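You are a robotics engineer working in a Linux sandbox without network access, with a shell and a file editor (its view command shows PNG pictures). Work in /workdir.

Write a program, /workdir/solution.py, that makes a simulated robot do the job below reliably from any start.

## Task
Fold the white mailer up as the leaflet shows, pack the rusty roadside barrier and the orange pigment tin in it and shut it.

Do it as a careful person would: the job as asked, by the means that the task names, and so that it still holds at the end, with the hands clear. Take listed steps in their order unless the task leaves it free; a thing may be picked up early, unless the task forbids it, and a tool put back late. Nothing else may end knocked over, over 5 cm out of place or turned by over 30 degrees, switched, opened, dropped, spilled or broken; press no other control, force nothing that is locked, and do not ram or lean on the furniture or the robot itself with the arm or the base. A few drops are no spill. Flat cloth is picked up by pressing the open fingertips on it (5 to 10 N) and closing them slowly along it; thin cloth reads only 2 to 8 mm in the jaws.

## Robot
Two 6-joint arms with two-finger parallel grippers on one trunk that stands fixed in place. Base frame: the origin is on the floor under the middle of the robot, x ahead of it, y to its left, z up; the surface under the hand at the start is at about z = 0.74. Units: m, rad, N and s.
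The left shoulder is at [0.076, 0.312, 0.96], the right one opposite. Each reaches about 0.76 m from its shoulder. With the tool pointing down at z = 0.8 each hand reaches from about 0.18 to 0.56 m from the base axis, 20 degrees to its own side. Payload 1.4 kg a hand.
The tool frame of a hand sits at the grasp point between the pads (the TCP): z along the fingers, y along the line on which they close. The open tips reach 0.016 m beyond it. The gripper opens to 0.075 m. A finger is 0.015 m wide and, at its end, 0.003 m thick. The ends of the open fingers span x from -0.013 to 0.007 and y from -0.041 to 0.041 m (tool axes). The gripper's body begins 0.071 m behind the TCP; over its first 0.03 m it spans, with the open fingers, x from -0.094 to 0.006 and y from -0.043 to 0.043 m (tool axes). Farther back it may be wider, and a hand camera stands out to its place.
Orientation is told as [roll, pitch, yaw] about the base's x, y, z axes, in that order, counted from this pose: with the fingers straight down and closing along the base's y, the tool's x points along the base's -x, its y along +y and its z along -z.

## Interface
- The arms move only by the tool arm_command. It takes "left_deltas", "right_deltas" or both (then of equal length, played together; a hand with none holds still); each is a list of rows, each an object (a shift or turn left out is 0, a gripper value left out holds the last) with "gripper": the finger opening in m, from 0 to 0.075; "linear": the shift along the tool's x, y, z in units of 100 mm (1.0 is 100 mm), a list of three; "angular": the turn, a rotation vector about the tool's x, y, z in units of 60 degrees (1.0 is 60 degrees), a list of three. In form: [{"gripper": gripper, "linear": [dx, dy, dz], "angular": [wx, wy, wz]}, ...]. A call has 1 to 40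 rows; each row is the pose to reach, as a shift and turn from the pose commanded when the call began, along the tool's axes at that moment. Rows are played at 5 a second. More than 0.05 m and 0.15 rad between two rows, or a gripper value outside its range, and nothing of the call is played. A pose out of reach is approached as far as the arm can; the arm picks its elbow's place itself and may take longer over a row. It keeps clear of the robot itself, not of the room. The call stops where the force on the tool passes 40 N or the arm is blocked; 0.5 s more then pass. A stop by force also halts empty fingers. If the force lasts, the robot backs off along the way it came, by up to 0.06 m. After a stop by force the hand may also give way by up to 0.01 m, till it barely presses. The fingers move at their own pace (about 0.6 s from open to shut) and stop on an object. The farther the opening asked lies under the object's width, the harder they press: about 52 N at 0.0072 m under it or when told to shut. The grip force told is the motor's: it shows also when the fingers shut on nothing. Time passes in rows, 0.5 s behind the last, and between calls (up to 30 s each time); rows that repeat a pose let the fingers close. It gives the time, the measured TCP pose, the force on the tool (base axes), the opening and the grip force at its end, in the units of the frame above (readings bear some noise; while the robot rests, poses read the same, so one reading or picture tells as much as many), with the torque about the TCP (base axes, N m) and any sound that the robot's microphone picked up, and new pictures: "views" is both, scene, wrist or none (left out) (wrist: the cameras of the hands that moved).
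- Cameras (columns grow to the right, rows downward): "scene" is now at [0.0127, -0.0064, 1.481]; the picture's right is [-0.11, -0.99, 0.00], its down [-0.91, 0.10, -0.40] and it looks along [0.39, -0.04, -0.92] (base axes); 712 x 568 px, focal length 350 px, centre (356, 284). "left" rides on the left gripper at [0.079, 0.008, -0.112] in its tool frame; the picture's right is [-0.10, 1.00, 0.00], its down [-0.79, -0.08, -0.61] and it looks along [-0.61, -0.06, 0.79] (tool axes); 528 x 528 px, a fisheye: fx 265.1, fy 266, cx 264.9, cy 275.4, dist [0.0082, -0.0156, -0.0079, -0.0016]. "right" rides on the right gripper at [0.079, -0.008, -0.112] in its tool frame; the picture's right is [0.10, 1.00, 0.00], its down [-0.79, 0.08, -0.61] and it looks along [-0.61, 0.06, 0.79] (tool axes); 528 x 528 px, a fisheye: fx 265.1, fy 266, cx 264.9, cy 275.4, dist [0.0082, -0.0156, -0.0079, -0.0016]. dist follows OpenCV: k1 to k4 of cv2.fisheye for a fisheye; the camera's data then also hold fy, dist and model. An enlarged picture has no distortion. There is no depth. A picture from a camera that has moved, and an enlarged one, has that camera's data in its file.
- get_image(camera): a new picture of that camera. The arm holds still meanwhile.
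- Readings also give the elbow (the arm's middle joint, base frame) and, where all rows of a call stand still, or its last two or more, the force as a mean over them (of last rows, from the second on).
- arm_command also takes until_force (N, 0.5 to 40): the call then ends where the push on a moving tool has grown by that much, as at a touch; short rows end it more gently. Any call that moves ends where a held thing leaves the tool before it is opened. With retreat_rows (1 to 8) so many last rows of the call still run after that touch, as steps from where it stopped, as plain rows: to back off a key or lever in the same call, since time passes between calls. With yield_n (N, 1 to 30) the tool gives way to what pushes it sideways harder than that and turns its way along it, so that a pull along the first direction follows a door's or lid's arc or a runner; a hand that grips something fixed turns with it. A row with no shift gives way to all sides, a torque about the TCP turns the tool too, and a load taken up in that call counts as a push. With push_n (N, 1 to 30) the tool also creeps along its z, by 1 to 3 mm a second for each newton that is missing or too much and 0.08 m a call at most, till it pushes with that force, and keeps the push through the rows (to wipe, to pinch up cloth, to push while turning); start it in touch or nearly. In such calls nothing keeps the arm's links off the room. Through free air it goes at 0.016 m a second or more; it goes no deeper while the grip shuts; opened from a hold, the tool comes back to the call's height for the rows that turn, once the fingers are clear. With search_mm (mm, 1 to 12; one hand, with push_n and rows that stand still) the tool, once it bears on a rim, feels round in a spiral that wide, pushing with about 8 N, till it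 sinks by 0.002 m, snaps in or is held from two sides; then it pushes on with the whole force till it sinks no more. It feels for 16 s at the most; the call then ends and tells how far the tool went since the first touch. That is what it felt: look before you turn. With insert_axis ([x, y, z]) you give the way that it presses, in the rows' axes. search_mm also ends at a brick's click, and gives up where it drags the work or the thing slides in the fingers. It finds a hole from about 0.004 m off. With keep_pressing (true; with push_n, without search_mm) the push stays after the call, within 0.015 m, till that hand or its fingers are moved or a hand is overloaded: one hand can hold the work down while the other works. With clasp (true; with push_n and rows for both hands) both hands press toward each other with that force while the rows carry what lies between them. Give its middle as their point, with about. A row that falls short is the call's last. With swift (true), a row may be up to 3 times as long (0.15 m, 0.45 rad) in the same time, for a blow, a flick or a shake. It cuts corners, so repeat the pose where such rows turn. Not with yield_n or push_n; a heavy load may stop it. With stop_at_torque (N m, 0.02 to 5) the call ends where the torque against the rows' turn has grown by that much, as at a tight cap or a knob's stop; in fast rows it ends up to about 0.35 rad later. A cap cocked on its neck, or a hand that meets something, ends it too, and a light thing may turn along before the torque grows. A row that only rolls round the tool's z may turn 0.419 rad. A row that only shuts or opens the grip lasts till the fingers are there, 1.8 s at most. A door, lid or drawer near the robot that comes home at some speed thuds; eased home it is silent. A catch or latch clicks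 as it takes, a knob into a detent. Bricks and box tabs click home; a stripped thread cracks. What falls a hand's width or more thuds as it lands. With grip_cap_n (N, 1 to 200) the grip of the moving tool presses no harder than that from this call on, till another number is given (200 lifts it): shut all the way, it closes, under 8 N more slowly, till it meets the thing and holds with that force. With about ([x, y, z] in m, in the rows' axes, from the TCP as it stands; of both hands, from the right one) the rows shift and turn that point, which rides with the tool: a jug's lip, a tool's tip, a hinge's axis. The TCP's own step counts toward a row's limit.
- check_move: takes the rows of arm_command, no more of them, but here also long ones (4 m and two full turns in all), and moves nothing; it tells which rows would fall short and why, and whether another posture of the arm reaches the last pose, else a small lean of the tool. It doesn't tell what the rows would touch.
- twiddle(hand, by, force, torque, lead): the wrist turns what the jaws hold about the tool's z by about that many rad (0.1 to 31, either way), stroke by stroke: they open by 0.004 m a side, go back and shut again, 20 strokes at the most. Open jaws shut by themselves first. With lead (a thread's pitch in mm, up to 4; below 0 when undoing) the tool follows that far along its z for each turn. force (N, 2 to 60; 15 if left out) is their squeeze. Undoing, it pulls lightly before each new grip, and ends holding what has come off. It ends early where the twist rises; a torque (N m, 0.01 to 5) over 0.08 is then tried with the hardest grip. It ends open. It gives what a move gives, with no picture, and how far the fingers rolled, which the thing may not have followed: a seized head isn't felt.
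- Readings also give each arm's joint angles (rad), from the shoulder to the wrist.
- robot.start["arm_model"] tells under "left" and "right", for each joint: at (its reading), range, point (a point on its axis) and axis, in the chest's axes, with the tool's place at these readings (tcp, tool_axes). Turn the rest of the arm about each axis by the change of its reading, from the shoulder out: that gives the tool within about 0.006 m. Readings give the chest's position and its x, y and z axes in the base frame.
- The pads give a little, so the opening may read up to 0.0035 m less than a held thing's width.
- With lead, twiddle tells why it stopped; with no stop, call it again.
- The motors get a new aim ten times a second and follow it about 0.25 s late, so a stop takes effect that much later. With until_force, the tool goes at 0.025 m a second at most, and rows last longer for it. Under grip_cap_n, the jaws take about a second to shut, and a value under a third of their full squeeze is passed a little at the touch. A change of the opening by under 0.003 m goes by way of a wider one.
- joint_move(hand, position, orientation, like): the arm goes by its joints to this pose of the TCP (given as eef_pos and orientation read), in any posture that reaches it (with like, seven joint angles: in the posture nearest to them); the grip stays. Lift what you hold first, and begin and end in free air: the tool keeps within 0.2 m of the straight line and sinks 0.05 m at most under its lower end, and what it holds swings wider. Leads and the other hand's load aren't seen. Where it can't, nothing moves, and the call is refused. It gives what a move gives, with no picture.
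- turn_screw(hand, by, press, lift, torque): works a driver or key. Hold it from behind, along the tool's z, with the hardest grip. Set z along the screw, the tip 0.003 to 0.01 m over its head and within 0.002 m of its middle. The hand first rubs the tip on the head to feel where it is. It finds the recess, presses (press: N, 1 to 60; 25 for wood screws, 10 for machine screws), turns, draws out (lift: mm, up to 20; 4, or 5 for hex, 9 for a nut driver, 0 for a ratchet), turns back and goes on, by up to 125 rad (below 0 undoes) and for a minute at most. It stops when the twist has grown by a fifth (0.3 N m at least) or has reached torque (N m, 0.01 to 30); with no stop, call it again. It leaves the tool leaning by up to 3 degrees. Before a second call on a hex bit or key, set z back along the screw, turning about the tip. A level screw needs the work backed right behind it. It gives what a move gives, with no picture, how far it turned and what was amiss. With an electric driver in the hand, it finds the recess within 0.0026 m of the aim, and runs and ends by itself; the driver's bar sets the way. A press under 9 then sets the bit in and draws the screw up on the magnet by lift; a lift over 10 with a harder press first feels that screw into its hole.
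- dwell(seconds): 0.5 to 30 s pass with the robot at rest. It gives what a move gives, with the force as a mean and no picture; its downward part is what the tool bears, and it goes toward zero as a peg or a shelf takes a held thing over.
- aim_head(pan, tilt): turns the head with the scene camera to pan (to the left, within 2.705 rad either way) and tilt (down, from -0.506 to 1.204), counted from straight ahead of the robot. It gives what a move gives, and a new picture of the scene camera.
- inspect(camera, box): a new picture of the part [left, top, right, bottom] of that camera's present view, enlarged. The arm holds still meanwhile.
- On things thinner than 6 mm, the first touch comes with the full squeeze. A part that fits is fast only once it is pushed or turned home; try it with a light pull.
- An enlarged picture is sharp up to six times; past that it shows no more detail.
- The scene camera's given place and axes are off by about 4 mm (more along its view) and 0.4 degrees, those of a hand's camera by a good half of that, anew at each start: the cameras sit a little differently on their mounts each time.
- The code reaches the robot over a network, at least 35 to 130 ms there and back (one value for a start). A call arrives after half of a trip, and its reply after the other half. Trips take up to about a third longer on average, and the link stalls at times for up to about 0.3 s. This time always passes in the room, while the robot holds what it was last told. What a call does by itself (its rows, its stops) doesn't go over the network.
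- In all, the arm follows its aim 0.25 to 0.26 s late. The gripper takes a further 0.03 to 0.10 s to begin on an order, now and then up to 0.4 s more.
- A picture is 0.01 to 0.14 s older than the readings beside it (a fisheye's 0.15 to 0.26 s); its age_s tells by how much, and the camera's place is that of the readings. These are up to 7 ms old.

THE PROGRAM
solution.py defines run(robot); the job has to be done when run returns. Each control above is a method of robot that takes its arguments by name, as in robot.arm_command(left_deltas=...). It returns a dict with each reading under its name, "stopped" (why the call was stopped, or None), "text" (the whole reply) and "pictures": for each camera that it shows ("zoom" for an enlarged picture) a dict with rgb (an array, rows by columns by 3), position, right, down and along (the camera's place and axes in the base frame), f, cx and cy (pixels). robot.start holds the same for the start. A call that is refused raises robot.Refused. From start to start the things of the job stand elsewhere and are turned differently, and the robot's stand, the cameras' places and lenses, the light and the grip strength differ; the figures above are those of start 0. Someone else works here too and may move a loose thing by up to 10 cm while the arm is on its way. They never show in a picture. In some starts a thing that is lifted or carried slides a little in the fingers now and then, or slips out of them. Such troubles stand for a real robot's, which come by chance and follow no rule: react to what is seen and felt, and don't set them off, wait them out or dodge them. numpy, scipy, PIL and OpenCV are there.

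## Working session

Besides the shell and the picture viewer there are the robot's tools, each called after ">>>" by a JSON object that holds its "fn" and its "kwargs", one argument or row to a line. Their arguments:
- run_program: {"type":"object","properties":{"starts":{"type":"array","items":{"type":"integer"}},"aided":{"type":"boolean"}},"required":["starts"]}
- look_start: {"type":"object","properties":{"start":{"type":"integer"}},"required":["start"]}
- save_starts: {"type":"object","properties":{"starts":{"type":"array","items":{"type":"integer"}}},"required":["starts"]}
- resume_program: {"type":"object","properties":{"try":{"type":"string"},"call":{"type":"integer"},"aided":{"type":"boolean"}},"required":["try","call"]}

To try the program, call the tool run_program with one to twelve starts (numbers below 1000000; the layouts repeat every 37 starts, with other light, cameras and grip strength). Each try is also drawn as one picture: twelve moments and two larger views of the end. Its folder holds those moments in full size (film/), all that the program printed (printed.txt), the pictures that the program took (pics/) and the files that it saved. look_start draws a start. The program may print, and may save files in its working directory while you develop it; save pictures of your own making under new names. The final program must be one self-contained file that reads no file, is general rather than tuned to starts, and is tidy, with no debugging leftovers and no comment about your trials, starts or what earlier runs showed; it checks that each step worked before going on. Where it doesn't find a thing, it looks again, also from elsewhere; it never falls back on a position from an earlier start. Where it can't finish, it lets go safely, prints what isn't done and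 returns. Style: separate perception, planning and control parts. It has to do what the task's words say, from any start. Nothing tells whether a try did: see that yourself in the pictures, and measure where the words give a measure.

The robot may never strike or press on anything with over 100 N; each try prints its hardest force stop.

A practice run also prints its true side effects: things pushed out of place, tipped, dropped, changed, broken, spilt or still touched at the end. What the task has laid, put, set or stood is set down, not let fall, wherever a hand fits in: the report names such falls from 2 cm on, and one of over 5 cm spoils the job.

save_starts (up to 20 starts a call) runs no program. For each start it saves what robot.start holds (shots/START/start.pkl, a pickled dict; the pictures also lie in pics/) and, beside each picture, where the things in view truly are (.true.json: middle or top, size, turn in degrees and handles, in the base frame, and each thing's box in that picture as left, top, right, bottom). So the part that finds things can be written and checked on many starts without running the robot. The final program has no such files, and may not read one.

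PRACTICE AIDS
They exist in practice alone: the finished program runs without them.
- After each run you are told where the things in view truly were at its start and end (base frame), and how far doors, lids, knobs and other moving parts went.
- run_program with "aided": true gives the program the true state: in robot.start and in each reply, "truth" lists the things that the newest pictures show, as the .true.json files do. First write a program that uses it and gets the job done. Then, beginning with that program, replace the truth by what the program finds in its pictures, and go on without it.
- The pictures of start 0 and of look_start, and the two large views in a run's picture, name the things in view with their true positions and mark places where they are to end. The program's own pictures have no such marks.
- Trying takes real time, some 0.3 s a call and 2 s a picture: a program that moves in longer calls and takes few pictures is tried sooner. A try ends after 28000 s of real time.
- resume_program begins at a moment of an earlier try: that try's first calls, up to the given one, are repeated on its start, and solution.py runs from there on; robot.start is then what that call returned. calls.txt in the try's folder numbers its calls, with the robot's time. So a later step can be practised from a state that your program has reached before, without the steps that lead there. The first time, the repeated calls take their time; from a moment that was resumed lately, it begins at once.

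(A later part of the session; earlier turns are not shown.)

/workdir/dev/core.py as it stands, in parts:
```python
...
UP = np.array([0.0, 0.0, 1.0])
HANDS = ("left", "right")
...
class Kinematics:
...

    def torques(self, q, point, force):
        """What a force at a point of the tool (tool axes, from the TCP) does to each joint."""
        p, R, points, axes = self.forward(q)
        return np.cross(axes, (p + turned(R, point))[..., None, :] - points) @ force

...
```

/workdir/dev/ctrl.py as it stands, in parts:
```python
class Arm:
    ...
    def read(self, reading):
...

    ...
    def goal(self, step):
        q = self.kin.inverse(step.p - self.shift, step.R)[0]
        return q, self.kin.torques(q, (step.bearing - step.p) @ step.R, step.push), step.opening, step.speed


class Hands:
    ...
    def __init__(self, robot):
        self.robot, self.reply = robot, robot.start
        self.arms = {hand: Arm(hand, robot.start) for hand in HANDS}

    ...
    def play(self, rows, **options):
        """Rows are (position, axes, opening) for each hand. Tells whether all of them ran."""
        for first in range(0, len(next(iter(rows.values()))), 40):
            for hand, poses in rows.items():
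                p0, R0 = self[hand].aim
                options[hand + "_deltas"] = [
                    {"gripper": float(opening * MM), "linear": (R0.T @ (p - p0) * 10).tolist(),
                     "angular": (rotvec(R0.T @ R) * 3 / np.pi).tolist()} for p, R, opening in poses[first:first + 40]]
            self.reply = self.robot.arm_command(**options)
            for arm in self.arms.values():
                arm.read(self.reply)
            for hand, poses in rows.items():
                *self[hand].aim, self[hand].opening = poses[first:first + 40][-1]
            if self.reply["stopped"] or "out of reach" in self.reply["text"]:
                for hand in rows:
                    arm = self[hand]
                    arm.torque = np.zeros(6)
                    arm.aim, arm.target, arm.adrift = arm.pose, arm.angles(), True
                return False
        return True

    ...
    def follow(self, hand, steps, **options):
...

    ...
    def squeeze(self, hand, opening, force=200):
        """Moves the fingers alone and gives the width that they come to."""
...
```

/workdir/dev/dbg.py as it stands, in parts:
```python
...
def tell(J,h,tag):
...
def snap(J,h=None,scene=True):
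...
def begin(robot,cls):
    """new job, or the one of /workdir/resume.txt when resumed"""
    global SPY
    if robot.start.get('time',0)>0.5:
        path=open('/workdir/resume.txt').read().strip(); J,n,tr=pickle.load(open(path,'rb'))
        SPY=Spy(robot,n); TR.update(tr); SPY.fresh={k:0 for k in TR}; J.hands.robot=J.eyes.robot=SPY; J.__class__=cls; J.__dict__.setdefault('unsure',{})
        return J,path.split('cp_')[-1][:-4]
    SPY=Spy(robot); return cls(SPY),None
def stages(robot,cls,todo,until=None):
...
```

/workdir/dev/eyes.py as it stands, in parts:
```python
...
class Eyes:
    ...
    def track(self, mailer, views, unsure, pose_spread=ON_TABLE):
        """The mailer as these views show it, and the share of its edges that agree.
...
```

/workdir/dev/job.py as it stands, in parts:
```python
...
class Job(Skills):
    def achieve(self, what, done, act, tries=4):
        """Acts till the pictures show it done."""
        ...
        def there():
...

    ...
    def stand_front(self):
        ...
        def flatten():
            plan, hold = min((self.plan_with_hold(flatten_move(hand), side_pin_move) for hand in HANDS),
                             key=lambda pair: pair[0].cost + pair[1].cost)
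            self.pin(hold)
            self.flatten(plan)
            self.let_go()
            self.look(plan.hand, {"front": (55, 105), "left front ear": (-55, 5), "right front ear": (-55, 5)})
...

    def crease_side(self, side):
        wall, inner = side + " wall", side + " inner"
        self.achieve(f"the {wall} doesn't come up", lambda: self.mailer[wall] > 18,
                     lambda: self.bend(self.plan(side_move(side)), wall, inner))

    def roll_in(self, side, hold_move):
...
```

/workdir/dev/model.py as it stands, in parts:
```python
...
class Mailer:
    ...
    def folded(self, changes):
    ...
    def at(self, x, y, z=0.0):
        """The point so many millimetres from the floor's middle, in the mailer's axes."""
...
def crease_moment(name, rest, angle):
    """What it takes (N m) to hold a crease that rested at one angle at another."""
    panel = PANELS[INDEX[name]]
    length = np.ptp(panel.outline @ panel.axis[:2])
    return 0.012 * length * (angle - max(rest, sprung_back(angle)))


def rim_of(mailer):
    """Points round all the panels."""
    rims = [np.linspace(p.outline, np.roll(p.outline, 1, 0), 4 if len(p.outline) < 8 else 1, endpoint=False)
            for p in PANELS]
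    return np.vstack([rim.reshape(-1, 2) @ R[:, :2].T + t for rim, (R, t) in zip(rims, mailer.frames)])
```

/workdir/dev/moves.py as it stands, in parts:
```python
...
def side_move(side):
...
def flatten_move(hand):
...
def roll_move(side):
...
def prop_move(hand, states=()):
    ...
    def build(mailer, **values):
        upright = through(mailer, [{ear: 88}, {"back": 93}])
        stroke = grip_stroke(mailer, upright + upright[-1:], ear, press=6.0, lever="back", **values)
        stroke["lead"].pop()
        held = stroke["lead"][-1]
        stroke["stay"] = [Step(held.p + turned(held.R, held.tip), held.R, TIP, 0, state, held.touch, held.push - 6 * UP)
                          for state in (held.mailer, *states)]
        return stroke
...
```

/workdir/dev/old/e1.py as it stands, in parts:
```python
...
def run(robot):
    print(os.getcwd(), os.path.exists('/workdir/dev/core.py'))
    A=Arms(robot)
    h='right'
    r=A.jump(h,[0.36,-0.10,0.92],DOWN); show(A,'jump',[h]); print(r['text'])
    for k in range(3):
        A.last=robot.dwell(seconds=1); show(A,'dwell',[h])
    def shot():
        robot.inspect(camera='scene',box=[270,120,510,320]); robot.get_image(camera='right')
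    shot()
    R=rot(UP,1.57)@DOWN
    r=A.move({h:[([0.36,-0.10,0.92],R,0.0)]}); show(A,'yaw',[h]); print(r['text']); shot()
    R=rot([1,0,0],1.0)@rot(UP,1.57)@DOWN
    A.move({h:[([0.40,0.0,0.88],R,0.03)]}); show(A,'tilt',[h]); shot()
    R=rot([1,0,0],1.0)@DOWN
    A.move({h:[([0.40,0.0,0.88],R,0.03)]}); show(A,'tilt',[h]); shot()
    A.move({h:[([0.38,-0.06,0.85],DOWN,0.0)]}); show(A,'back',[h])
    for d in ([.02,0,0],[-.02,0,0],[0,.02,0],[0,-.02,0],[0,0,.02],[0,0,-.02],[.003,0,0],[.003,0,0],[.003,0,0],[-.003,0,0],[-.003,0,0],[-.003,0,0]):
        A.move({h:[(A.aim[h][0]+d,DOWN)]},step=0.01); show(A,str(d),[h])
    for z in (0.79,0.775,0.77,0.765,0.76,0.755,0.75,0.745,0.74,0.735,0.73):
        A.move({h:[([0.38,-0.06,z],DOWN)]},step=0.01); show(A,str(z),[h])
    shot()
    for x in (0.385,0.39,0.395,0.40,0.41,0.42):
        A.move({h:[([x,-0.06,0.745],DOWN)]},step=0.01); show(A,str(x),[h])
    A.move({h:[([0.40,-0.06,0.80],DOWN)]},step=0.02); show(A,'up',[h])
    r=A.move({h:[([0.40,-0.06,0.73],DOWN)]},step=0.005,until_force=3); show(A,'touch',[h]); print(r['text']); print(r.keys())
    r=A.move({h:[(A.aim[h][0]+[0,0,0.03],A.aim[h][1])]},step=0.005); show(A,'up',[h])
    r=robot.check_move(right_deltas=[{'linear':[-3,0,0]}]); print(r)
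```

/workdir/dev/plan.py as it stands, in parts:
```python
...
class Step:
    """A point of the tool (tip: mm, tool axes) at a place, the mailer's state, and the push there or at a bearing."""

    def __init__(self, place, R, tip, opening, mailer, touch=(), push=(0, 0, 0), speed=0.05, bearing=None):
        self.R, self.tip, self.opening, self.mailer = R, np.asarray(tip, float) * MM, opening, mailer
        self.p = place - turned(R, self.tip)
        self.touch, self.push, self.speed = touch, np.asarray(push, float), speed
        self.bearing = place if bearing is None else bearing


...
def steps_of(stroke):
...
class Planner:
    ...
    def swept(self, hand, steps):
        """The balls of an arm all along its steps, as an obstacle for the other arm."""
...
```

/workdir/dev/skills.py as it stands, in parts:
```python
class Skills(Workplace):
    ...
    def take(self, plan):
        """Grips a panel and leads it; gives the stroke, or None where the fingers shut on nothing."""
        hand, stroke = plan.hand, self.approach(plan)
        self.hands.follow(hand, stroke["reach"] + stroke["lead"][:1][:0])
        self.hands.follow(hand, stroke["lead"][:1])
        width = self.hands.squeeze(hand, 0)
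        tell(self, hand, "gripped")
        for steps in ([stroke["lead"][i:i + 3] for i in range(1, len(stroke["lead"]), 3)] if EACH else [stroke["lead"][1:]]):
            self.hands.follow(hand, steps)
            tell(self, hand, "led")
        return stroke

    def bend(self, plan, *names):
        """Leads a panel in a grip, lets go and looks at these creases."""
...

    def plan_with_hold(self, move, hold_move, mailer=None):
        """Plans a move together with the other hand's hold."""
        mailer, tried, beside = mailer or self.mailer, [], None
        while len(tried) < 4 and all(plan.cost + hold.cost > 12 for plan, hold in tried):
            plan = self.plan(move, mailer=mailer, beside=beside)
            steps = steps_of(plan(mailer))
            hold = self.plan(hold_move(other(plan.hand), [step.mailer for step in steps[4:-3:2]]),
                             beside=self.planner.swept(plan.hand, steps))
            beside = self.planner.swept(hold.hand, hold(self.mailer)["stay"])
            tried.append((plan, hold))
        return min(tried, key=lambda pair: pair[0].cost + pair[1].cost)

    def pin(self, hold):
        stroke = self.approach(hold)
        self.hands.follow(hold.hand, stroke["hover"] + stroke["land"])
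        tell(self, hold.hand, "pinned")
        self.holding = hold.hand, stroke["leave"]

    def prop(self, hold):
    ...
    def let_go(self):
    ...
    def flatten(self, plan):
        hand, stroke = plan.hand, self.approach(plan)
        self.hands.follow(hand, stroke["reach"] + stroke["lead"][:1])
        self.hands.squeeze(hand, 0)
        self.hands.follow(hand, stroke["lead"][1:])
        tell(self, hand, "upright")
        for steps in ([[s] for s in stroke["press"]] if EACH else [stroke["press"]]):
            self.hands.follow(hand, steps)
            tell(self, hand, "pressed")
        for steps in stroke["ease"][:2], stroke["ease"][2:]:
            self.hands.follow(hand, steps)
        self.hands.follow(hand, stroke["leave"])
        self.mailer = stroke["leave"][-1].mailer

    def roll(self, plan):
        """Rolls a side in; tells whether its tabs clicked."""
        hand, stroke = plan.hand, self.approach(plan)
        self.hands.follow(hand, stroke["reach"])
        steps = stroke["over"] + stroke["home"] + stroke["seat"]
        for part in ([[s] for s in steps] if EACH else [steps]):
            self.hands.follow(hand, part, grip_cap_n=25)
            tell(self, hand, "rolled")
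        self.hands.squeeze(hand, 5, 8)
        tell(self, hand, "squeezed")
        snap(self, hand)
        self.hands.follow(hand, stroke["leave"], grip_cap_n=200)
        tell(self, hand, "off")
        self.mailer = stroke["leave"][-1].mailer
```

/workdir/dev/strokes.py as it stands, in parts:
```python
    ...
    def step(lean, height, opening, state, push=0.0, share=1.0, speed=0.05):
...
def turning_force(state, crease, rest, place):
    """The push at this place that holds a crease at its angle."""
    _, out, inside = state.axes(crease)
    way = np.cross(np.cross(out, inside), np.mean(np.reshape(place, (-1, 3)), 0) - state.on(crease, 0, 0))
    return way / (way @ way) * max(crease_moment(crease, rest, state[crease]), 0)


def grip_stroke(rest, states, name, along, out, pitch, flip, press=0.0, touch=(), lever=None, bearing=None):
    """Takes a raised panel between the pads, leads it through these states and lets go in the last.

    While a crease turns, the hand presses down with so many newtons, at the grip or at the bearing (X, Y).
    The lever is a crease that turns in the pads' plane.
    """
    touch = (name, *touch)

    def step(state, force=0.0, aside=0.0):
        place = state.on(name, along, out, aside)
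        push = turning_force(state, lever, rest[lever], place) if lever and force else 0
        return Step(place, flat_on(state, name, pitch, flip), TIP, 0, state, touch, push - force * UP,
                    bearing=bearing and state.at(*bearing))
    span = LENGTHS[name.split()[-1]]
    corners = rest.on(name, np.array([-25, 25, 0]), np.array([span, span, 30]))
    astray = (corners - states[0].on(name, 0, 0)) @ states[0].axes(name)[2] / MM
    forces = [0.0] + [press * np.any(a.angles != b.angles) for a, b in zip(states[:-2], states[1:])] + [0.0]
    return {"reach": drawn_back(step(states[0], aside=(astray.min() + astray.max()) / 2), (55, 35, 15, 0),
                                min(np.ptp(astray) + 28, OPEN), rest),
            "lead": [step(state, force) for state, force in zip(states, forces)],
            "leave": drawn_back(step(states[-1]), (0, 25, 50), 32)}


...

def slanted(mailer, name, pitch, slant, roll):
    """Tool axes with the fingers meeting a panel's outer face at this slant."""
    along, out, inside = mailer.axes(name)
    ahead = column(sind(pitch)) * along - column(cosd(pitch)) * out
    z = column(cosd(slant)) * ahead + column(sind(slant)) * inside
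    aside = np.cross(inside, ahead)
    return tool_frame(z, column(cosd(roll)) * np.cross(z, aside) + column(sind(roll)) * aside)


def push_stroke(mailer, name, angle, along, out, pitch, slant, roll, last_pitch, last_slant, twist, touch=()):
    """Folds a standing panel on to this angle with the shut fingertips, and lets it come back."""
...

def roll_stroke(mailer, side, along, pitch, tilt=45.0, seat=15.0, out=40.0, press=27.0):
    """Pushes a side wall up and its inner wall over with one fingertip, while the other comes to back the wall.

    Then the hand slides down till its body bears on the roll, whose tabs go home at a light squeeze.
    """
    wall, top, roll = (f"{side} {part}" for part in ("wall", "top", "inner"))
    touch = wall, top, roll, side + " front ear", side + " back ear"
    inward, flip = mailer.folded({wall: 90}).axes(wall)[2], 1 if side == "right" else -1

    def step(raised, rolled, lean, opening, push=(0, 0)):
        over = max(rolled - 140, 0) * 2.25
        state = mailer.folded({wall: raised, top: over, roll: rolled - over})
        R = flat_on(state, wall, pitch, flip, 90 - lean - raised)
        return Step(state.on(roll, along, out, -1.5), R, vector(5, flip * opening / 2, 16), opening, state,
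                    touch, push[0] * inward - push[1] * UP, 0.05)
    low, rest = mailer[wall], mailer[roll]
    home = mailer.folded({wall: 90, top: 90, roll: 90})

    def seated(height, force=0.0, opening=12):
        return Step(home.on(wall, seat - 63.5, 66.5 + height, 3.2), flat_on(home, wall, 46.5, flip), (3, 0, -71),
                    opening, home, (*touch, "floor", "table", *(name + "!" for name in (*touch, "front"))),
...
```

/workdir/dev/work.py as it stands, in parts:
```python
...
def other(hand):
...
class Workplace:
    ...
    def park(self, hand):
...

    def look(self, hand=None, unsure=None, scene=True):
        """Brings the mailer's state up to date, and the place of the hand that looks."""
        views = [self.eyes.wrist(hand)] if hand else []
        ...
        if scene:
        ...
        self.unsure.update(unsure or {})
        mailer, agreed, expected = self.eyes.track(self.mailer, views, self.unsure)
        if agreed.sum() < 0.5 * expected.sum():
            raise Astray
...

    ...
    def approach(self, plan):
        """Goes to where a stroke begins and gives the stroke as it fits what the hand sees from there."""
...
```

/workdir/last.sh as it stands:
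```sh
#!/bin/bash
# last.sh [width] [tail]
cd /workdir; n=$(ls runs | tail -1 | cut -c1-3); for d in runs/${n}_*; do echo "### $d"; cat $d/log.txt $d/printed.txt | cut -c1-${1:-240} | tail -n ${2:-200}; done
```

```bash
cd /workdir; ./last.sh 200 400
```

```text
### runs/040_start2
>> rfe
  plan(2) the right front ear L 6.6 along=-4 out=42 pitch=90 flip=0
  [290] look 137/144 front=86 back=35 Lfe=-11 Lbe=75 Linner=47 Rfe=-11 Rbe=74 Rinner=45 @400,74,-85 | true: Rtop=1 398,78,-84
  [293] gripped L tip[137, -65, 41] err[1, 5, 3] w=1.9 F[-4, -1, 0] | front=87 back=36 Lfe=-11 Lbe=76 Linner=44 Rfe=-12 Rbe=75 Rinner=42 @400,77,-83 z1 tilt1
  [294] led L tip[132, -38, 41] err[1, 3, 1] w=1.9 F[-11, -8, 4] | Rfe=30 @400,76,-82
  [295] led L tip[109, -19, 42] err[3, 4, 2] w=2.2 F[8, 6, 3] | Rfe=72 @400,76,-81
  [296] led L tip[80, -21, 41] err[4, 4, 1] w=2.2 F[5, 6, 2] | Rfe=115 @400,76,-81
  [297] led L tip[57, -45, 39] err[1, 4, -1] w=1.9 F[5, 5, 1] | Rfe=158 @398,81,-81
  [298] led L tip[77, -24, 39] err[2, 2, -1] w=1.9 F[-5, -5, 1] | Rfe=115 @396,80,-80
  [299] led L tip[98, -15, 42] err[3, 5, 4] w=1.9 F[2, 3, -1] | Rfe=85 @396,80,-79 z2 tilt1
  [302] look 474/500 front=87 back=34 Lfe=-11 Lbe=75 Linner=47 Rfe=80 Rbe=75 Rinner=45 @398,76,-79 | true: Rtop=1 396,80,-79
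== rfe call 302 t=712 real=180
>> lfe
  plan(2) the left front ear L 7.3 along=-8 out=42 pitch=72 flip=-1
  [304] look 161/168 front=87 back=35 Lfe=-11 Lbe=75 Linner=48 Rfe=80 Rbe=75 Rinner=45 @398,77,-79 | true: Linner=44 396,80,-79
  [307] gripped L tip[-135, -71, 41] err[1, 1, -1] w=1.9 F[0, -2, 1] | Rfe=81 @397,80,-79
  [308] led L tip[-130, -37, 43] err[0, 4, 0] w=1.9 F[0, -5, 4] | Lfe=28 @400,78,-81
  [309] led L tip[-106, -19, 45] err[0, 4, 1] w=1.9 F[0, -5, 4] | Lfe=70 @400,78,-81
  [310] led L tip[-76, -21, 46] err[-1, 4, 2] w=1.9 F[2, 2, 3] | Lfe=114 @400,78,-81
  [311] led L tip[-54, -43, 45] err[1, 5, 2] w=1.9 F[1, 3, 4] | Lfe=157 @399,78,-81
  [312] led L tip[-74, -22, 46] err[1, 4, 2] w=1.9 F[2, 0, 4] | Lfe=116 @399,77,-81
  [313] led L tip[-94, -14, 44] err[1, 5, 2] w=1.9 F[-1, -6, -1] | front=90 Lfe=87 @400,77,-81
  [316] look 609/670 front=87 back=35 Lfe=80 Lbe=75 Linner=48 Rfe=81 Rbe=74 Rinner=45 @401,74,-81 | true: Linner=44 400,77,-81
== lfe call 316 t=740 real=229
>> rside
  plan(2) the right inner R 0.1 along=-6 out=28 pitch=11 flip=0
  [319] look 322/371 front=87 back=35 Lfe=80 Lbe=75 Linner=47 Rfe=81 Rbe=74 Rinner=46 @399,72,-81 | true:  400,77,-81
  [322] gripped R tip[188, -1, 29] err[4, 5, 4] w=1.9 F[0, 1, 0] | front=87 Lfe=80 Rtop=2 Rinner=54 @403,76,-81
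  [323] led R tip[171, -1, 36] err[2, 5, 6] w=2.2 F[1, -3, 5] | Rtop=6 Rinner=85 @403,76,-81
  [324] led R tip[163, -3, 43] err[2, 3, -1] w=1.9 F[2, -1, -2] | Rwall=5 Rtop=8 Rinner=89 @402,76,-81
  [325] led R tip[154, -4, 67] err[3, 3, -1] w=1.9 F[-1, 3, 0] | Lwall=3 Rwall=8 Rinner=85 @399,82,-81 z9 tilt4
  [326] led R tip[126, -4, 86] err[3, 3, -3] w=1.9 F[6, -8, -1] | Rinner=88 @397,103,-82 z19 tilt8
  [327] led R tip[163, -4, 66] err[2, 2, 0] w=1.9 F[-2, 5, 0] | Rtop=6 Rinner=71 @396,84,-80 z9 tilt4
  [330] look 129/706 front=80 back=37 Lfe=80 Lbe=80 Linner=48 Rfe=85 Rbe=74 Rwall=14 Rinner=60 @395,82,-84 | true: front=87 Lbe=75 Rfe=80 Rwall=1 Rtop=1 Rinner=47 392,107,-85 z27 tilt25
  !! ASTRAY File "solution.py", line 1529, in look
  [334] look 86/410 front=66 back=33 Lfe=97 Lbe=90 Linner=64 Rfe=81 Rbe=58 Rwall=42 Rinner=76 @415,125,-90 | true: Lfe=80 Linner=43 392,107,-85 z27 tilt25
  [335] look 50/415 front=91 back=57 Lfe=79 Lbe=75 Linner=49 Lwing=5 Rfe=76 Rbe=73 Rwall=24 Rinner=57 @501,91,45 | true: Ltop=1 Linner=43 392,107,-85 z27 tilt25
  [336] look 81/451 front=73 back=24 Lfe=64 Lbe=70 Ltop=-4 Linner=39 Rfe=61 Rbe=70 Rwall=29 Rinner=60 @391,61,-76 | true: Lfe=80 Ltop=1 Linner=43 392,107,-85 z27 tilt25
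  [338] look 121/432 front=66 back=57 Lfe=98 Lbe=90 Linner=62 Rfe=60 Rbe=77 Rwall=6 Rinner=59 @414,124,-91 | true: Lfe=80 Linner=43 392,107,-85 z27 tilt25
  [339] look 43/414 front=108 back=46 Lfe=77 Lbe=76 Linner=41 Rfe=81 Rbe=73 Rinner=60 @499,94,50 | true: Lfe=80 392,107,-85 z27 tilt25
  [340] look 95/412 front=80 back=41 Lfe=91 Lbe=76 Linner=68 Rfe=81 Rbe=63 Rwall=46 Rinner=60 @595,131,94 | true: Lfe=80 Linner=43 392,107,-85 z27 tilt25
  [342] look 107/414 front=64 back=34 Lfe=92 Lbe=88 Linner=60 Rfe=60 Rbe=59 Rwall=34 Rinner=60 @421,119,-87 | true: Lfe=80 Ltop=1 Linner=43 392,107,-85 z27 tilt25
  [343] look 61/416 front=105 back=47 Lfe=65 Lbe=76 Linner=43 Rfe=81 Rbe=74 Rwall=46 Rinner=65 @495,96,52 | true: Lfe=80 392,107,-85 z27 tilt25
  [344] look 33/398 front=107 back=32 Lfe=79 Lbe=63 Linner=51 Rfe=78 Rbe=93 Rwall=26 Rinner=59 @491,224,153 | true: Ltop=1 Linner=43 392,107,-85 z27 tilt25
  [346] look 87/413 front=66 back=32 Lfe=97 Lbe=91 Linner=64 Rfe=78 Rbe=58 Rwall=41 Rinner=76 @417,126,-89 | true: Lfe=80 Linner=43 392,107,-85 z27 tilt25
  [347] look 39/416 front=94 back=56 Lfe=79 Lbe=76 Linner=49 Rfe=79 Rbe=73 Rwall=27 Rinner=56 @498,91,46 | true: Ltop=1 Linner=43 392,107,-85 z27 tilt25
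  [348] look 90/447 front=84 back=23 Lfe=67 Lbe=70 Ltop=-4 Linner=36 Rfe=81 Rbe=61 Rwall=29 Rinner=60 @392,62,-76 | true: Lfe=80 Ltop=1 Linner=43 392,107,-85 z27 tilt25
                              ~~~~~~~~~~~~~^^^^^^^^^
  File "solution.py", line 1788, in crease_side
    self.achieve(f"the {wall} doesn't come up", lambda: self.mailer[wall] > 18,
    ~~~~~~~~~~~~^^^^^^^^^^^^^^^^^^^^^^^^^^^^^^^^^^^^^^^^^^^^^^^^^^^^^^^^^^^^^^^
                 lambda: self.bend(self.plan(side_move(side)), wall, inner))
                 ^^^^^^^^^^^^^^^^^^^^^^^^^^^^^^^^^^^^^^^^^^^^^^^^^^^^^^^^^^^
  File "solution.py", line 1703, in achieve
    self.find_again()
    ~~~~~~~~~~~~~~~^^
  File "solution.py", line 1863, in fa2
    def fa2(s): print('  !! ASTRAY',traceback.format_exc().strip().split('\n')[-3].strip()[-60:]); return fa(s)
                                                                                                          ~~^^^
  File "solution.py", line 1564, in find_again
    raise Stuck("the mailer isn't to be seen")
sol.Stuck: the mailer isn't to be seen
```

```bash
cd /workdir; ls runs | tail -3; cat resume.txt; grep -n "side_move" -A4 dev/moves.py | head -20
```

```text
038_start2
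039_start2
040_start2
/workdir/runs/039_start2/cp_stand.pkl
66:def side_move(side):
67-    wall, inner = side + " wall", side + " inner"
68-    return bend_move(inner, [{inner: 60}, {inner: 106}, {wall: 25, inner: 80}, {wall: 60, inner: 56},
69-                             {wall: 31, inner: 60}], 1.0)
70-
```

View /workdir/runs/040_start2/ov334.jpg

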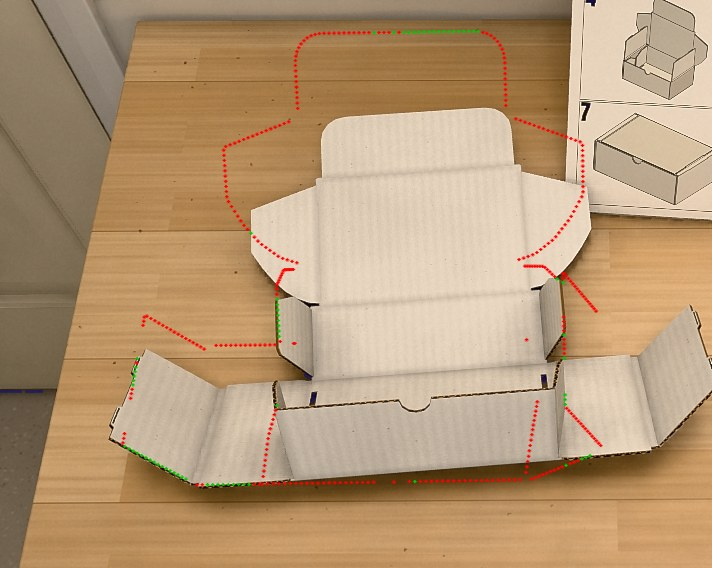

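```bash
cd /workdir; grep -B2 -A3 heard runs/036_start2/texts.txt | head -12
python3 - <<'E'
p='dev/model.py'; s=open(p).read()
old=s[s.index("    return 0.012 * length"):s.index("def rim_of")]
s=s.replace(old,'''    rest = max(rest, 0.0)
    return 0.7 * length * np.clip((angle - rest) / (rest / 1.5 + 16), 0, 1)


''')
open(p,'w').write(s)

p='dev/plan.py'; s=open(p).read()
s=s.replace('''the mailer's state, and the push there or at a bearing."""''','''the mailer's state, and the push and the moment given there."""''')
s=s.replace("speed=0.05, bearing=None):","speed=0.05, moment=(0, 0, 0)):")
s=s.replace("        self.bearing = place if bearing is None else bearing\n","        self.moment = np.asarray(moment, float)\n")
open(p,'w').write(s)
p='dev/core.py'; s=open(p).read()
s=s.replace('''

    def torques(self, q, point, force):
        """What a force at a point of the tool (tool axes, from the TCP) does to each joint."""''','''
    def torques(self, q, point, force, moment=(0, 0, 0)):
        """What a force at a point of the tool (tool axes, from the TCP) and a moment do to each joint."""''')
s=s.replace("[..., None, :] - points) @ force","[..., None, :] - points) @ force + axes @ moment")
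open(p,'w').write(s)
p='dev/ctrl.py'; s=open(p).read()
s=s.replace("self.kin.torques(q, (step.bearing - step.p) @ step.R, step.push)","self.kin.torques(q, step.tip, step.push, step.moment)")
s=s.replace("        self.robot, self.reply = robot, robot.start\n","        self.robot, self.reply, self.clicks = robot, robot.start, 0\n")
s=s.replace('''            for arm in self.arms.values():
                arm.read(self.reply)''','''            self.clicks += self.reply["text"].count("click")
            for arm in self.arms.values():
                arm.read(self.reply)''')
open(p,'w').write(s)
p='dev/strokes.py'; s=open(p).read()
s=s.replace('''                    bearing=bearing and state.at(*bearing))''','''                    moment=np.cross(state.at(*bearing) - place, -force * UP) if bearing else (0, 0, 0))''')
s=s.replace("way / (way @ way) * max(crease_moment(crease, rest, state[crease]), 0)","way / (way @ way) * crease_moment(crease, rest, state[crease])")
s=s.replace("The lever is a crease that turns in the pads' plane.","The lever is a crease that is turned by a push rather than by the pads' hold.")
a=s.index("def slanted("); b=s.index("def roll_stroke(")
open('dev/old2/push_stroke.py','w').write(s[a:b]); s=s[:a]+s[b:]
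open(p,'w').write(s)
p='dev/moves.py'; s=open(p).read()
s=s.replace('''{wall: 31, inner: 60}], 1.0)''','''{wall: 31, inner: 56}], 1.0, lever=wall)''')
s=s.replace('''press=6.0, lever="back", **values)
        stroke["lead"].pop()''','''press=6.0, lever="back", bearing=(0, 61.5), **values)
        stroke["lead"].pop()''')
s=s.replace('''held.push - 6 * UP)
''','''held.push - 4 * UP,
                               moment=held.moment)
''')
open(p,'w').write(s)

p='dev/work.py'; s=open(p).read()
s=s.replace('''    def look(self, hand=None, unsure=None, scene=True):
        """Brings the mailer's state up to date, and the place of the hand that looks."""''','''    def look(self, hand=None, unsure=None, scene=True, rival=None):
        """Brings the mailer's state up to date, and the place of the hand that looks.

        unsure gives the angles between which some creases may be; a rival is another state with its own such angles.
        """''')
s=s.replace('''        mailer, agreed, expected = self.eyes.track(self.mailer, views, self.unsure)
        if agreed.sum() < 0.5 * expected.sum():''','''        fits = []
        for state, angles in [(self.mailer, self.unsure)] + ([rival] if rival else []):
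            copies = [copy.copy(view) for view in views]
            fits.append((*self.eyes.track(state, copies, angles), copies))
        mailer, agreed, expected, views = max(fits, key=lambda fit: fit[1].sum() - 0.5 * fit[2].sum())
        if agreed.sum() < 0.5 * expected.sum():''')
open(p,'w').write(s)
p='dev/core.py'; s=open(p).read()
open(p,'w').write("import copy\n\n"+s)

p='dev/skills.py'; s=open(p).read()
old=s[s.index("    def plan_with_hold"):s.index("    def pin(")]
s=s.replace(old,'''    def plan_hold(self, hold_move, *moves, mailer=None):
        """Plans the other hand's hold so that it leaves room for these moves; gives the whole cost too."""
        tried, beside = [], None
        while len(tried) < 4 and all(cost > 12 for cost, _ in tried):
            state, steps, cost = mailer or self.mailer, [], 0.0
            for move in moves:
                plan = self.plan(move, mailer=state, beside=beside)
                steps, cost = steps + steps_of(plan(state)), cost + plan.cost
                state = steps[-1].mailer
            hold = self.plan(hold_move(other(plan.hand), [step.mailer for step in steps[4:-3:3]]),
                             beside=self.planner.swept(plan.hand, steps))
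            beside = self.planner.swept(hold.hand, hold(self.mailer)["stay"])
            tried.append((cost + hold.cost, hold))
        return min(tried, key=lambda pair: pair[0])

''')
old=s[s.index("    def roll(self"):]
s=s.replace(old,'''    def roll(self, plan, side):
        """Rolls a side in and sees whether it stays."""
        hand, stroke = plan.hand, self.approach(plan)
        self.hands.follow(hand, stroke["reach"])
        steps = stroke["over"] + stroke["home"] + stroke["seat"]
        for part in ([[s] for s in steps] if EACH else [steps]):
            self.hands.follow(hand, part, grip_cap_n=25)
            tell(self, hand, "rolled")
        self.hands.squeeze(hand, 5, 8)
        tell(self, hand, "squeezed")
        snap(self, hand)
        self.hands.follow(hand, stroke["leave"], grip_cap_n=200)
        tell(self, hand, "off")
        self.mailer = stroke["leave"][-1].mailer
        wall, top, inner = (f"{side} {part}" for part in ("wall", "top", "inner"))
        self.look(hand, rival=(self.mailer.folded({wall: 45, top: 30, inner: 70}),
                               {wall: (15, 70), top: (0, 60), inner: (40, 100)}))
''')
s=s.replace('''stroke["reach"] + stroke["lead"][:1][:0])
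        self.hands.follow(hand, stroke["lead"][:1])''','''stroke["reach"] + stroke["lead"][:1])''')
open(p,'w').write(s)

p='dev/job.py'; s=open(p).read()
old=s[s.index("            plan, hold = min("):s.index("            self.let_go()")]
s=s.replace(old,'''            _, hold = min((self.plan_hold(side_pin_move, flatten_move(hand)) for hand in HANDS), key=lambda pair: pair[0])
            self.pin(hold)
            plan = self.plan(flatten_move(other(hold.hand)))
            self.flatten(plan)
''')
s=s[:s.index("    def crease_side")]+'''    def roll_in(self, side):
        """The other hand holds the mailer down, and the back wall upright while no side does."""
        wall, inner = side + " wall", side + " inner"

        def roll():
            lifts = [side_move(side)] if self.mailer[wall] < 18 else []
            if self.mailer["back"] < 84 and not self.holding:
                self.prop(self.plan_hold(prop_move, *lifts, roll_move(side), mailer=self.mailer.folded({"back": 91}))[1])
            elif not self.holding:
                self.pin(self.plan_hold(pin_move, *lifts, roll_move(side))[1])
            if lifts:
                self.bend(self.plan(*lifts), wall, inner, "back")
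            else:
                self.roll(self.plan(roll_move(side)), side)
        self.achieve(f"the {wall} doesn't lock", lambda: self.mailer[wall] > 80, roll, 5)
        self.let_go()
'''
open(p,'w').write(s)
p='dev/moves.py'; s=open(p).read()
s=s.replace("1.0, lever=wall)","1.0, [side], lever=wall)")
open(p,'w').write(s)
p='dev/dbg.py'; s=open(p).read()
s=s.replace("J.__dict__.setdefault('unsure',{})","J.__dict__.setdefault('unsure',{}); J.hands.__dict__.setdefault('clicks',0)")
open(p,'w').write(s)
E
cat > dev/e21.py <<'E'
EACH=True
def run(robot):
    stages(robot,Job,[('lfe',0),('rroll',lambda J:J.roll_in('right')),('lroll',lambda J:J.roll_in('left')),('end',lambda J:(J.park('left'),J.park('right'),J.look()))])
E
echo /workdir/runs/040_start2/cp_lfe.pkl > resume.txt
./mkd.sh e21;  time WHY=10 python3 dev/fake.py $(cat resume.txt) 2>&1 | grep -v "^ *$" | cut -c1-250 | head -70
```

```text
chest axes: [[1.0, 0.0, 0.0006], [0.0, 1.0, 0.0003], [-0.0006, -0.0003, 1.0]]
head pan, tilt: [-0.002, 1.15]
heard: click, click
#238 arm_command {'grip_cap_n': 15, 'left_deltas': 2}
time: 478.9
left_eef_pos: [0.3462, 0.2319, 0.7648]
>> rroll
  plan R 0.5 along=-15 out=31 pitch=25 flip=1 1.0s
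  plan R 0.0 along=-23 pitch=38 tilt=45 0.8s
  plan L 3.9 along=-5 out=25 pitch=33 flip=-0 4.2s
  plan R 0.5 along=-15 out=34 pitch=28 flip=0 1.3s
  plan R 0.0 along=1 pitch=43 tilt=45 1.3s
== rroll call 348 t=68 real=9
front=87 back=93 Lfe=80 Lbe=88 Linner=48 Rfe=81 Rbe=74 Rwall=90 Rtop=90 Rinner=90 @401,74,-81
>> lroll
  plan L 1.4 along=21 out=27 pitch=41 flip=-0 1.0s
  plan L 0.0 along=17 pitch=43 tilt=45 0.8s
  plan R 7.5 x=37 y=7 lean_x=32 lean_y=-19 roll=-92 2.9s
  plan L 1.6 along=23 out=35 pitch=43 flip=-0 1.2s
  plan L 0.0 along=20 pitch=42 tilt=45 1.0s
== lroll call 377 t=140 real=17
front=87 back=93 Lfe=80 Lbe=88 Lwall=90 Ltop=90 Linner=90 Rfe=81 Rbe=74 Rwall=90 Rtop=90 Rinner=90 @401,74,-81
>> end
== end call 379 t=152 real=18
front=87 back=93 Lfe=80 Lbe=88 Lwall=90 Ltop=90 Linner=90 Rfe=81 Rbe=74 Rwall=90 Rtop=90 Rinner=90 @401,74,-81
real	0m18.925s
user	0m28.926s
sys	0m2.177s
```

>>> {"fn": "resume_program", "kwargs": {
  "try": "040_start2",
  "call": 316,
  "aided": true
}}

```text
start 2: the program ran to its end; ended at 856 s after 67 calls; force stops 0; side effects: order box left back ear is still touched; picture: runs/041_start2/film.png
truly, at the start (base frame, m): white mailer middle [0.426, 0.18, 0.741], turned -42.0 degrees; rusty roadside barrier middle [0.4, -0.359, 0.752], turned 166.0 degrees; white mailer inside top [0.429, 0.183, 0.743], turned -42.0 degrees; orange pigment tin middle [0.401, -0.219, 0.749], turned 87.0 degrees; white mailer right front ear middle [0.454, 0.03, 0.741], turned to -0.0 degrees (shut 90.0, open 0.0); white mailer left inner wall middle [0.277, 0.317, 0.741], turned to 0.0 degrees (shut 90.0, open 0.0); white mailer left wall top middle [0.303, 0.293, 0.741], turned to 0.0 degrees (shut 90.0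, open 0.0); white mailer left back ear middle [0.398, 0.331, 0.741], turned to 0.0 degrees (shut 90.0, open 0.0); white mailer left outer wall middle [0.329, 0.269, 0.741], turned to 0.0 degrees (shut 90.0, open 0.0); mailer leaflet middle [0.687, -0.216, 0.873], turned -95.0 degrees; white mailer front wall middle [0.363, 0.111, 0.741], turned to 0.0 degrees (shut 90.0, open 0.0); white mailer left lid wing middle [0.47, 0.394, 0.741], turned to 0.0 degrees (shut 90.0, open 0.0); white mailer right inner wall middle [0.576, 0.044, 0.741], turned to 0.0 degrees (shut 90.0, open 0.0); white mailer right wall top middle [0.549, 0.068, 0.741], turned to 0.0 degrees (shut 90.0, open 0.0); white mailer right outer wall middle [0.523, 0.092, 0.741], turned to 0.0 degrees (shut 90.0, open 0.0); white mailer left front ear middle [0.273, 0.194, 0.741], turned to -0.0 degrees (shut 90.0, open 0.0)
truly, at the end (base frame, m): white mailer middle [0.396, 0.084, 0.741], turned -85.0 degrees; rusty roadside barrier middle [0.4, -0.359, 0.752], turned 166.0 degrees; white mailer inside top [0.4, 0.085, 0.743], turned -85.0 degrees; orange pigment tin middle [0.401, -0.219, 0.749], turned 87.0 degrees; white mailer left back ear middle [0.424, 0.18, 0.775], turned to 93.8 degrees (shut 90.0, open 0.0); white mailer left front ear middle [0.35, 0.181, 0.775], turned to 80.0 degrees (shut 90.0, open 0.0); white mailer left outer wall middle [0.385, 0.215, 0.742], turned to 0.5 degrees (shut 90.0, open 0.0); white mailer right inner wall middle [0.411, -0.091, 0.795], turned to 51.5 degrees (shut 90.0, open 0.0); white mailer left lid wing middle [0.459, 0.201, 0.867], turned to 0.5 degrees (shut 90.0, open 0.0); white mailer left wall top middle [0.382, 0.251, 0.742], turned to 1.0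 degrees (shut 90.0, open 0.0); white mailer back wall middle [0.46, 0.09, 0.774], turned to 85.3 degrees (shut 90.0, open 0.0); white mailer left inner wall middle [0.38, 0.276, 0.765], turned to 43.7 degrees (shut 90.0, open 0.0); white mailer right wall top middle [0.41, -0.078, 0.763], turned to 1.4 degrees (shut 90.0, open 0.0); white mailer right lid wing middle [0.478, -0.02, 0.867], turned to 0.3 degrees (shut 90.0, open 0.0); white mailer right front ear middle [0.367, -0.018, 0.775], turned to 80.7 degrees (shut 90.0, open 0.0); white mailer lid middle [0.468, 0.091, 0.866], turned to -0.9 degrees (shut 90.0, open 0.0)
truly, parts that move: white mailer right front ear turns from 90 (shut) to 0 (open) degrees: -0 at the start, -11.8 to 158 on the way, 80.7 at the end; white mailer left inner wall turns from 90 (shut) to 0 (open) degrees: 0 at the start, 0 to 44 on the way, 43.7 at the end; white mailer left wall top turns from 90 (shut) to 0 (open) degrees: 0 at the start, 0 to 1.2 on the way, 1 at the end; white mailer left back ear turns from 90 (shut) to 0 (open) degrees: 0 at the start, 0 to 94.5 on the way, 93.8 at the end; white mailer left outer wall turns from 90 (shut) to 0 (open) degrees: 0 at the start, 0 to 2.4 on the way, 0.5 at the end; white mailer front wall turns from 90 (shut) to 0 (open) degrees: 0 at the start, 0 to 89.6 on the way, 85.3 at the end; white mailer left lid wing turns from 90 (shut) to 0 (open) degrees: 0 at the start, 0 to 0.5 on the way, 0.5 at the end; white mailer right inner wall turns from 90 (shut) to 0 (open) degrees: 0 at the start, 0 to 92.5 on the way, 51.5 at the end
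```

```bash
cd /workdir; ./last.sh 200 400
```

```text
### runs/041_start2
>> rroll
  plan(3) the left back ear L 3.9 along=-5 out=25 pitch=33 flip=-0
  [318] look 238/267 front=87 back=35 Lfe=80 Lbe=75 Linner=48 Rfe=81 Rbe=75 Rinner=45 @403,75,-81 | true: Linner=44 400,77,-81
  [320] gripped L tip[-99, 81, 48] err[-3, 2, 4] w=1.9 F[-2, -3, 1] | front=87 back=35 Lfe=80 Lbe=88 Linner=44 Rfe=80 Rbe=75 Rinner=42 @398,81,-80 z4 tilt3
  [321] led L tip[-98, 45, 50] err[-3, 0, 6] w=2.2 F[0, -2, 16] | back=76 @396,82,-81
  [322] led L tip[-97, 40, 44] err[-1, 5, 6] w=2.2 F[0, 3, 10] | back=92 Lbe=93 @401,85,-85
   !! call 323 stopped: stopped in row 3 (left hand): the arm was blocked; the commanded pose is now the measured one
  [323] propped L tip[-95, 45, 50] err[0, 0, 0] w=1.9 F[2, 2, 1] |  @407,83,-85 z5 tilt3
  plan(1) the right inner R 0.5 along=-15 out=32 pitch=28 flip=0
  [325] look 209/345 front=84 back=93 Lfe=80 Lbe=88 Linner=47 Rfe=81 Rbe=74 Rinner=46 @403,76,-85 | true: Lbe=93 Ltop=1 Linner=44 405,84,-84 z2 tilt1
  [327] gripped R tip[192, -9, 35] err[4, 6, 6] w=1.9 F[2, -1, 1] | Lbe=92 Rtop=2 Rinner=55 @405,83,-83
  [328] led R tip[168, -8, 43] err[-1, 6, 9] w=1.9 F[2, -5, 6] | Rtop=3 Rinner=88 @405,84,-83
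  [329] led R tip[159, -10, 48] err[-2, 4, -1] w=1.9 F[-2, 3, -5] | Rwall=2 Rtop=8 Rinner=92 @404,83,-83
  [330] led R tip[155, -15, 66] err[5, 0, -6] w=1.9 F[4, -3, -2] | back=90 Lbe=93 Lwall=2 Rwall=10 Rinner=85 @402,82,-84 z4 tilt2
  [331] led R tip[136, -18, 87] err[13, -3, -7] w=1.9 F[7, -5, -2] | back=87 Rbe=78 Rwall=28 Rinner=77 @400,83,-84 z5 tilt2
  [332] led R tip[167, -17, 68] err[4, -2, -2] w=1.9 F[-3, 3, 0] | Rbe=76 Rwall=18 Rtop=4 Rinner=62 @400,85,-84
  [335] look 423/554 front=87 back=86 Lfe=80 Lbe=89 Linner=47 Rfe=79 Rbe=76 Rwall=10 Rtop=-4 Rinner=54 @401,82,-84 | true: Lbe=93 Ltop=1 Linner=44 Rtop=1 Rinner=48 400,86,-84
  plan(1) the right inner R 0.3 along=-12 out=37 pitch=19 flip=0
  [337] look 222/320 front=87 back=86 Lfe=80 Lbe=89 Linner=47 Rfe=78 Rbe=75 Rwall=10 Rtop=-5 Rinner=54 @400,79,-84 | true: Lbe=93 Ltop=1 Linner=44 Rtop=1 Rinner=48 400,86,-84
  [339] gripped R tip[188, -9, 49] err[4, 3, 2] w=2.2 F[1, -2, -1] | Rwall=7 Rinner=55 @400,83,-84
  [340] led R tip[165, -7, 51] err[3, 4, 1] w=2.2 F[3, -5, 3] | Rwall=4 Rtop=7 Rinner=89 @400,82,-83
  [341] led R tip[160, -7, 61] err[3, 4, 0] w=2.2 F[-3, 3, -1] | Rwall=12 Rinner=85 @400,83,-83
  [342] led R tip[150, -10, 80] err[8, 1, -6] w=2.2 F[4, -5, -1] | Rwall=24 Rinner=75 @399,83,-84 z3 tilt1
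  [343] led R tip[150, -12, 85] err[5, 0, -4] w=2.2 F[-3, 4, 0] | Rbe=79 Rwall=32 Rtop=4 Rinner=62 @398,86,-85 z1 tilt1
  [344] led R tip[169, -10, 74] err[4, 2, 0] w=2.2 F[-3, 3, 0] | Rbe=76 Rwall=23 Rinner=57 @399,86,-84
  [347] look 455/563 front=86 back=85 Lfe=80 Lbe=89 Linner=47 Rfe=79 Rbe=75 Rwall=14 Rtop=-5 Rinner=56 @399,82,-85 | true: Lbe=94 Linner=44 Rtop=1 Rinner=50 398,86,-84
  plan(1) the right inner R 0.2 along=-12 out=29 pitch=18 flip=1
  [349] look 213/312 front=86 back=85 Lfe=80 Lbe=89 Linner=47 Rfe=78 Rbe=75 Rwall=14 Rtop=-5 Rinner=56 @400,81,-85 | true: Lbe=94 Ltop=1 Rtop=1 Rinner=50 398,86,-84
  [351] gripped R tip[183, -9, 46] err[4, 3, 1] w=2.2 F[1, -2, 1] | Rwall=11 Rinner=55 @398,83,-84
  [352] led R tip[164, -8, 46] err[3, 3, 0] w=2.2 F[2, -1, 0] | Rwall=8 Rtop=6 Rinner=88 @398,83,-84
  [353] led R tip[161, -9, 55] err[3, 3, 0] w=1.9 F[-4, 5, -2] | Rwall=15 Rinner=83 @398,83,-84
  [354] led R tip[151, -11, 73] err[7, 1, -4] w=1.9 F[6, -5, 0] | Rwall=29 Rinner=71 @397,84,-85 z2 tilt1
  [355] led R tip[150, -12, 79] err[4, 0, -2] w=1.9 F[-3, 4, -1] | Rbe=80 Rwall=36 Rtop=4 Rinner=58 @396,86,-85
  [356] led R tip[168, -10, 66] err[3, 2, -1] w=1.9 F[-2, 3, 0] | Rbe=76 Rwall=25 Rinner=55 @397,86,-85
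  [359] look 447/564 front=85 back=85 Lfe=80 Lbe=89 Linner=47 Rfe=79 Rbe=75 Rwall=17 Rtop=-5 Rinner=57 @398,82,-85 | true: Lbe=94 Ltop=1 Rtop=1 Rinner=50 397,86,-85
  plan(1) the right inner R 0.2 along=-12 out=32 pitch=18 flip=0
  [361] look 225/307 front=85 back=85 Lfe=80 Lbe=89 Linner=47 Rfe=78 Rbe=75 Rwall=17 Rtop=-5 Rinner=57 @399,80,-86 | true: Lbe=94 Ltop=1 Rtop=1 Rinner=50 397,86,-85
  [363] gripped R tip[181, -9, 51] err[4, 3, -1] w=2.2 F[1, -2, 1] | front=85 Rwall=13 @397,83,-85
  [364] led R tip[160, -9, 52] err[2, 3, 0] w=2.2 F[4, -5, 0] | Rtop=6 Rinner=87 @397,83,-85
  [365] led R tip[160, -9, 58] err[3, 3, -1] w=1.9 F[-6, 5, -1] | Rwall=16 Rinner=83 @397,83,-85
  [366] led R tip[149, -11, 77] err[6, 1, -3] w=1.9 F[4, -3, -2] | Rbe=78 Rwall=31 Rinner=69 @396,84,-85 z2 tilt1
  [367] led R tip[151, -11, 82] err[5, 1, -1] w=1.9 F[-3, 5, 0] | Rbe=81 Rwall=36 Rtop=3 Rinner=57 @396,85,-85 z1 tilt1
  [368] led R tip[168, -9, 69] err[3, 3, 0] w=1.9 F[-3, 5, 1] | Rbe=76 Rwall=26 Rinner=54 @397,85,-85
  [371] look 440/564 front=85 back=85 Lfe=80 Lbe=89 Linner=47 Rfe=80 Rbe=75 Rwall=18 Rtop=-5 Rinner=57 @398,81,-85 | true: Lbe=94 Ltop=1 Rtop=1 Rinner=51 396,85,-85
  plan(1) the right inner R 0.2 along=-11 out=31 pitch=18 flip=1
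  [373] look 210/304 front=85 back=85 Lfe=80 Lbe=89 Linner=47 Rfe=78 Rbe=75 Rwall=18 Rtop=-5 Rinner=57 @398,79,-86 | true: Lbe=94 Ltop=1 Rtop=1 Rinner=51 396,85,-85
  [375] gripped R tip[179, -7, 53] err[3, 4, 1] w=2.2 F[2, -3, 0] | Rwall=15 @397,83,-85
  [376] led R tip[159, -7, 52] err[1, 4, 0] w=2.2 F[6, -7, 2] | Rwall=13 Rtop=6 Rinner=88 @397,83,-85
  [377] led R tip[159, -7, 57] err[2, 4, 0] w=1.9 F[-3, 3, 0] | Rwall=17 Rinner=83 @396,83,-85
  [378] led R tip[149, -8, 76] err[5, 3, -3] w=1.9 F[5, -6, -2] | Rbe=78 Rwall=32 Rinner=69 @396,83,-85 z2 tilt1
  [379] led R tip[150, -9, 81] err[4, 1, -2] w=1.9 F[-4, 6, -1] | Rbe=80 Rwall=36 Rtop=3 Rinner=58 @395,85,-86
  [380] led R tip[167, -7, 69] err[3, 3, 0] w=1.9 F[-3, 4, -2] | Rbe=76 Rwall=26 Rinner=54 @396,84,-85
  [383] look 450/567 front=85 back=84 Lfe=80 Lbe=89 Linner=47 Rfe=80 Rbe=76 Rwall=19 Rtop=-4 Rinner=56 @397,81,-86 | true: Lbe=94 Ltop=1 Rtop=1 Rinner=52 396,84,-85
Traceback (most recent call last):
  File "solution.py", line 1884, in stages
    print('>>',n); f(J); checkpoint(J,n)
                   ~^^^
  File "solution.py", line 1900, in <lambda>
    stages(robot,Job,[('lfe',0),('rroll',lambda J:J.roll_in('right')),('lroll',lambda J:J.roll_in('left')),('end',lambda J:(J.park('left'),J.park('right'),J.look()))])
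                                                  ~~~~~~~~~^^^^^^^^^
  File "solution.py", line 1787, in roll_in
    self.achieve(f"the {wall} doesn't lock", lambda: self.mailer[wall] > 80, roll, 5)
    ~~~~~~~~~~~~^^^^^^^^^^^^^^^^^^^^^^^^^^^^^^^^^^^^^^^^^^^^^^^^^^^^^^^^^^^^^^^^^^^^^
  File "solution.py", line 1692, in achieve
    raise Stuck(what)
sol.Stuck: the right wall doesn't lock
```

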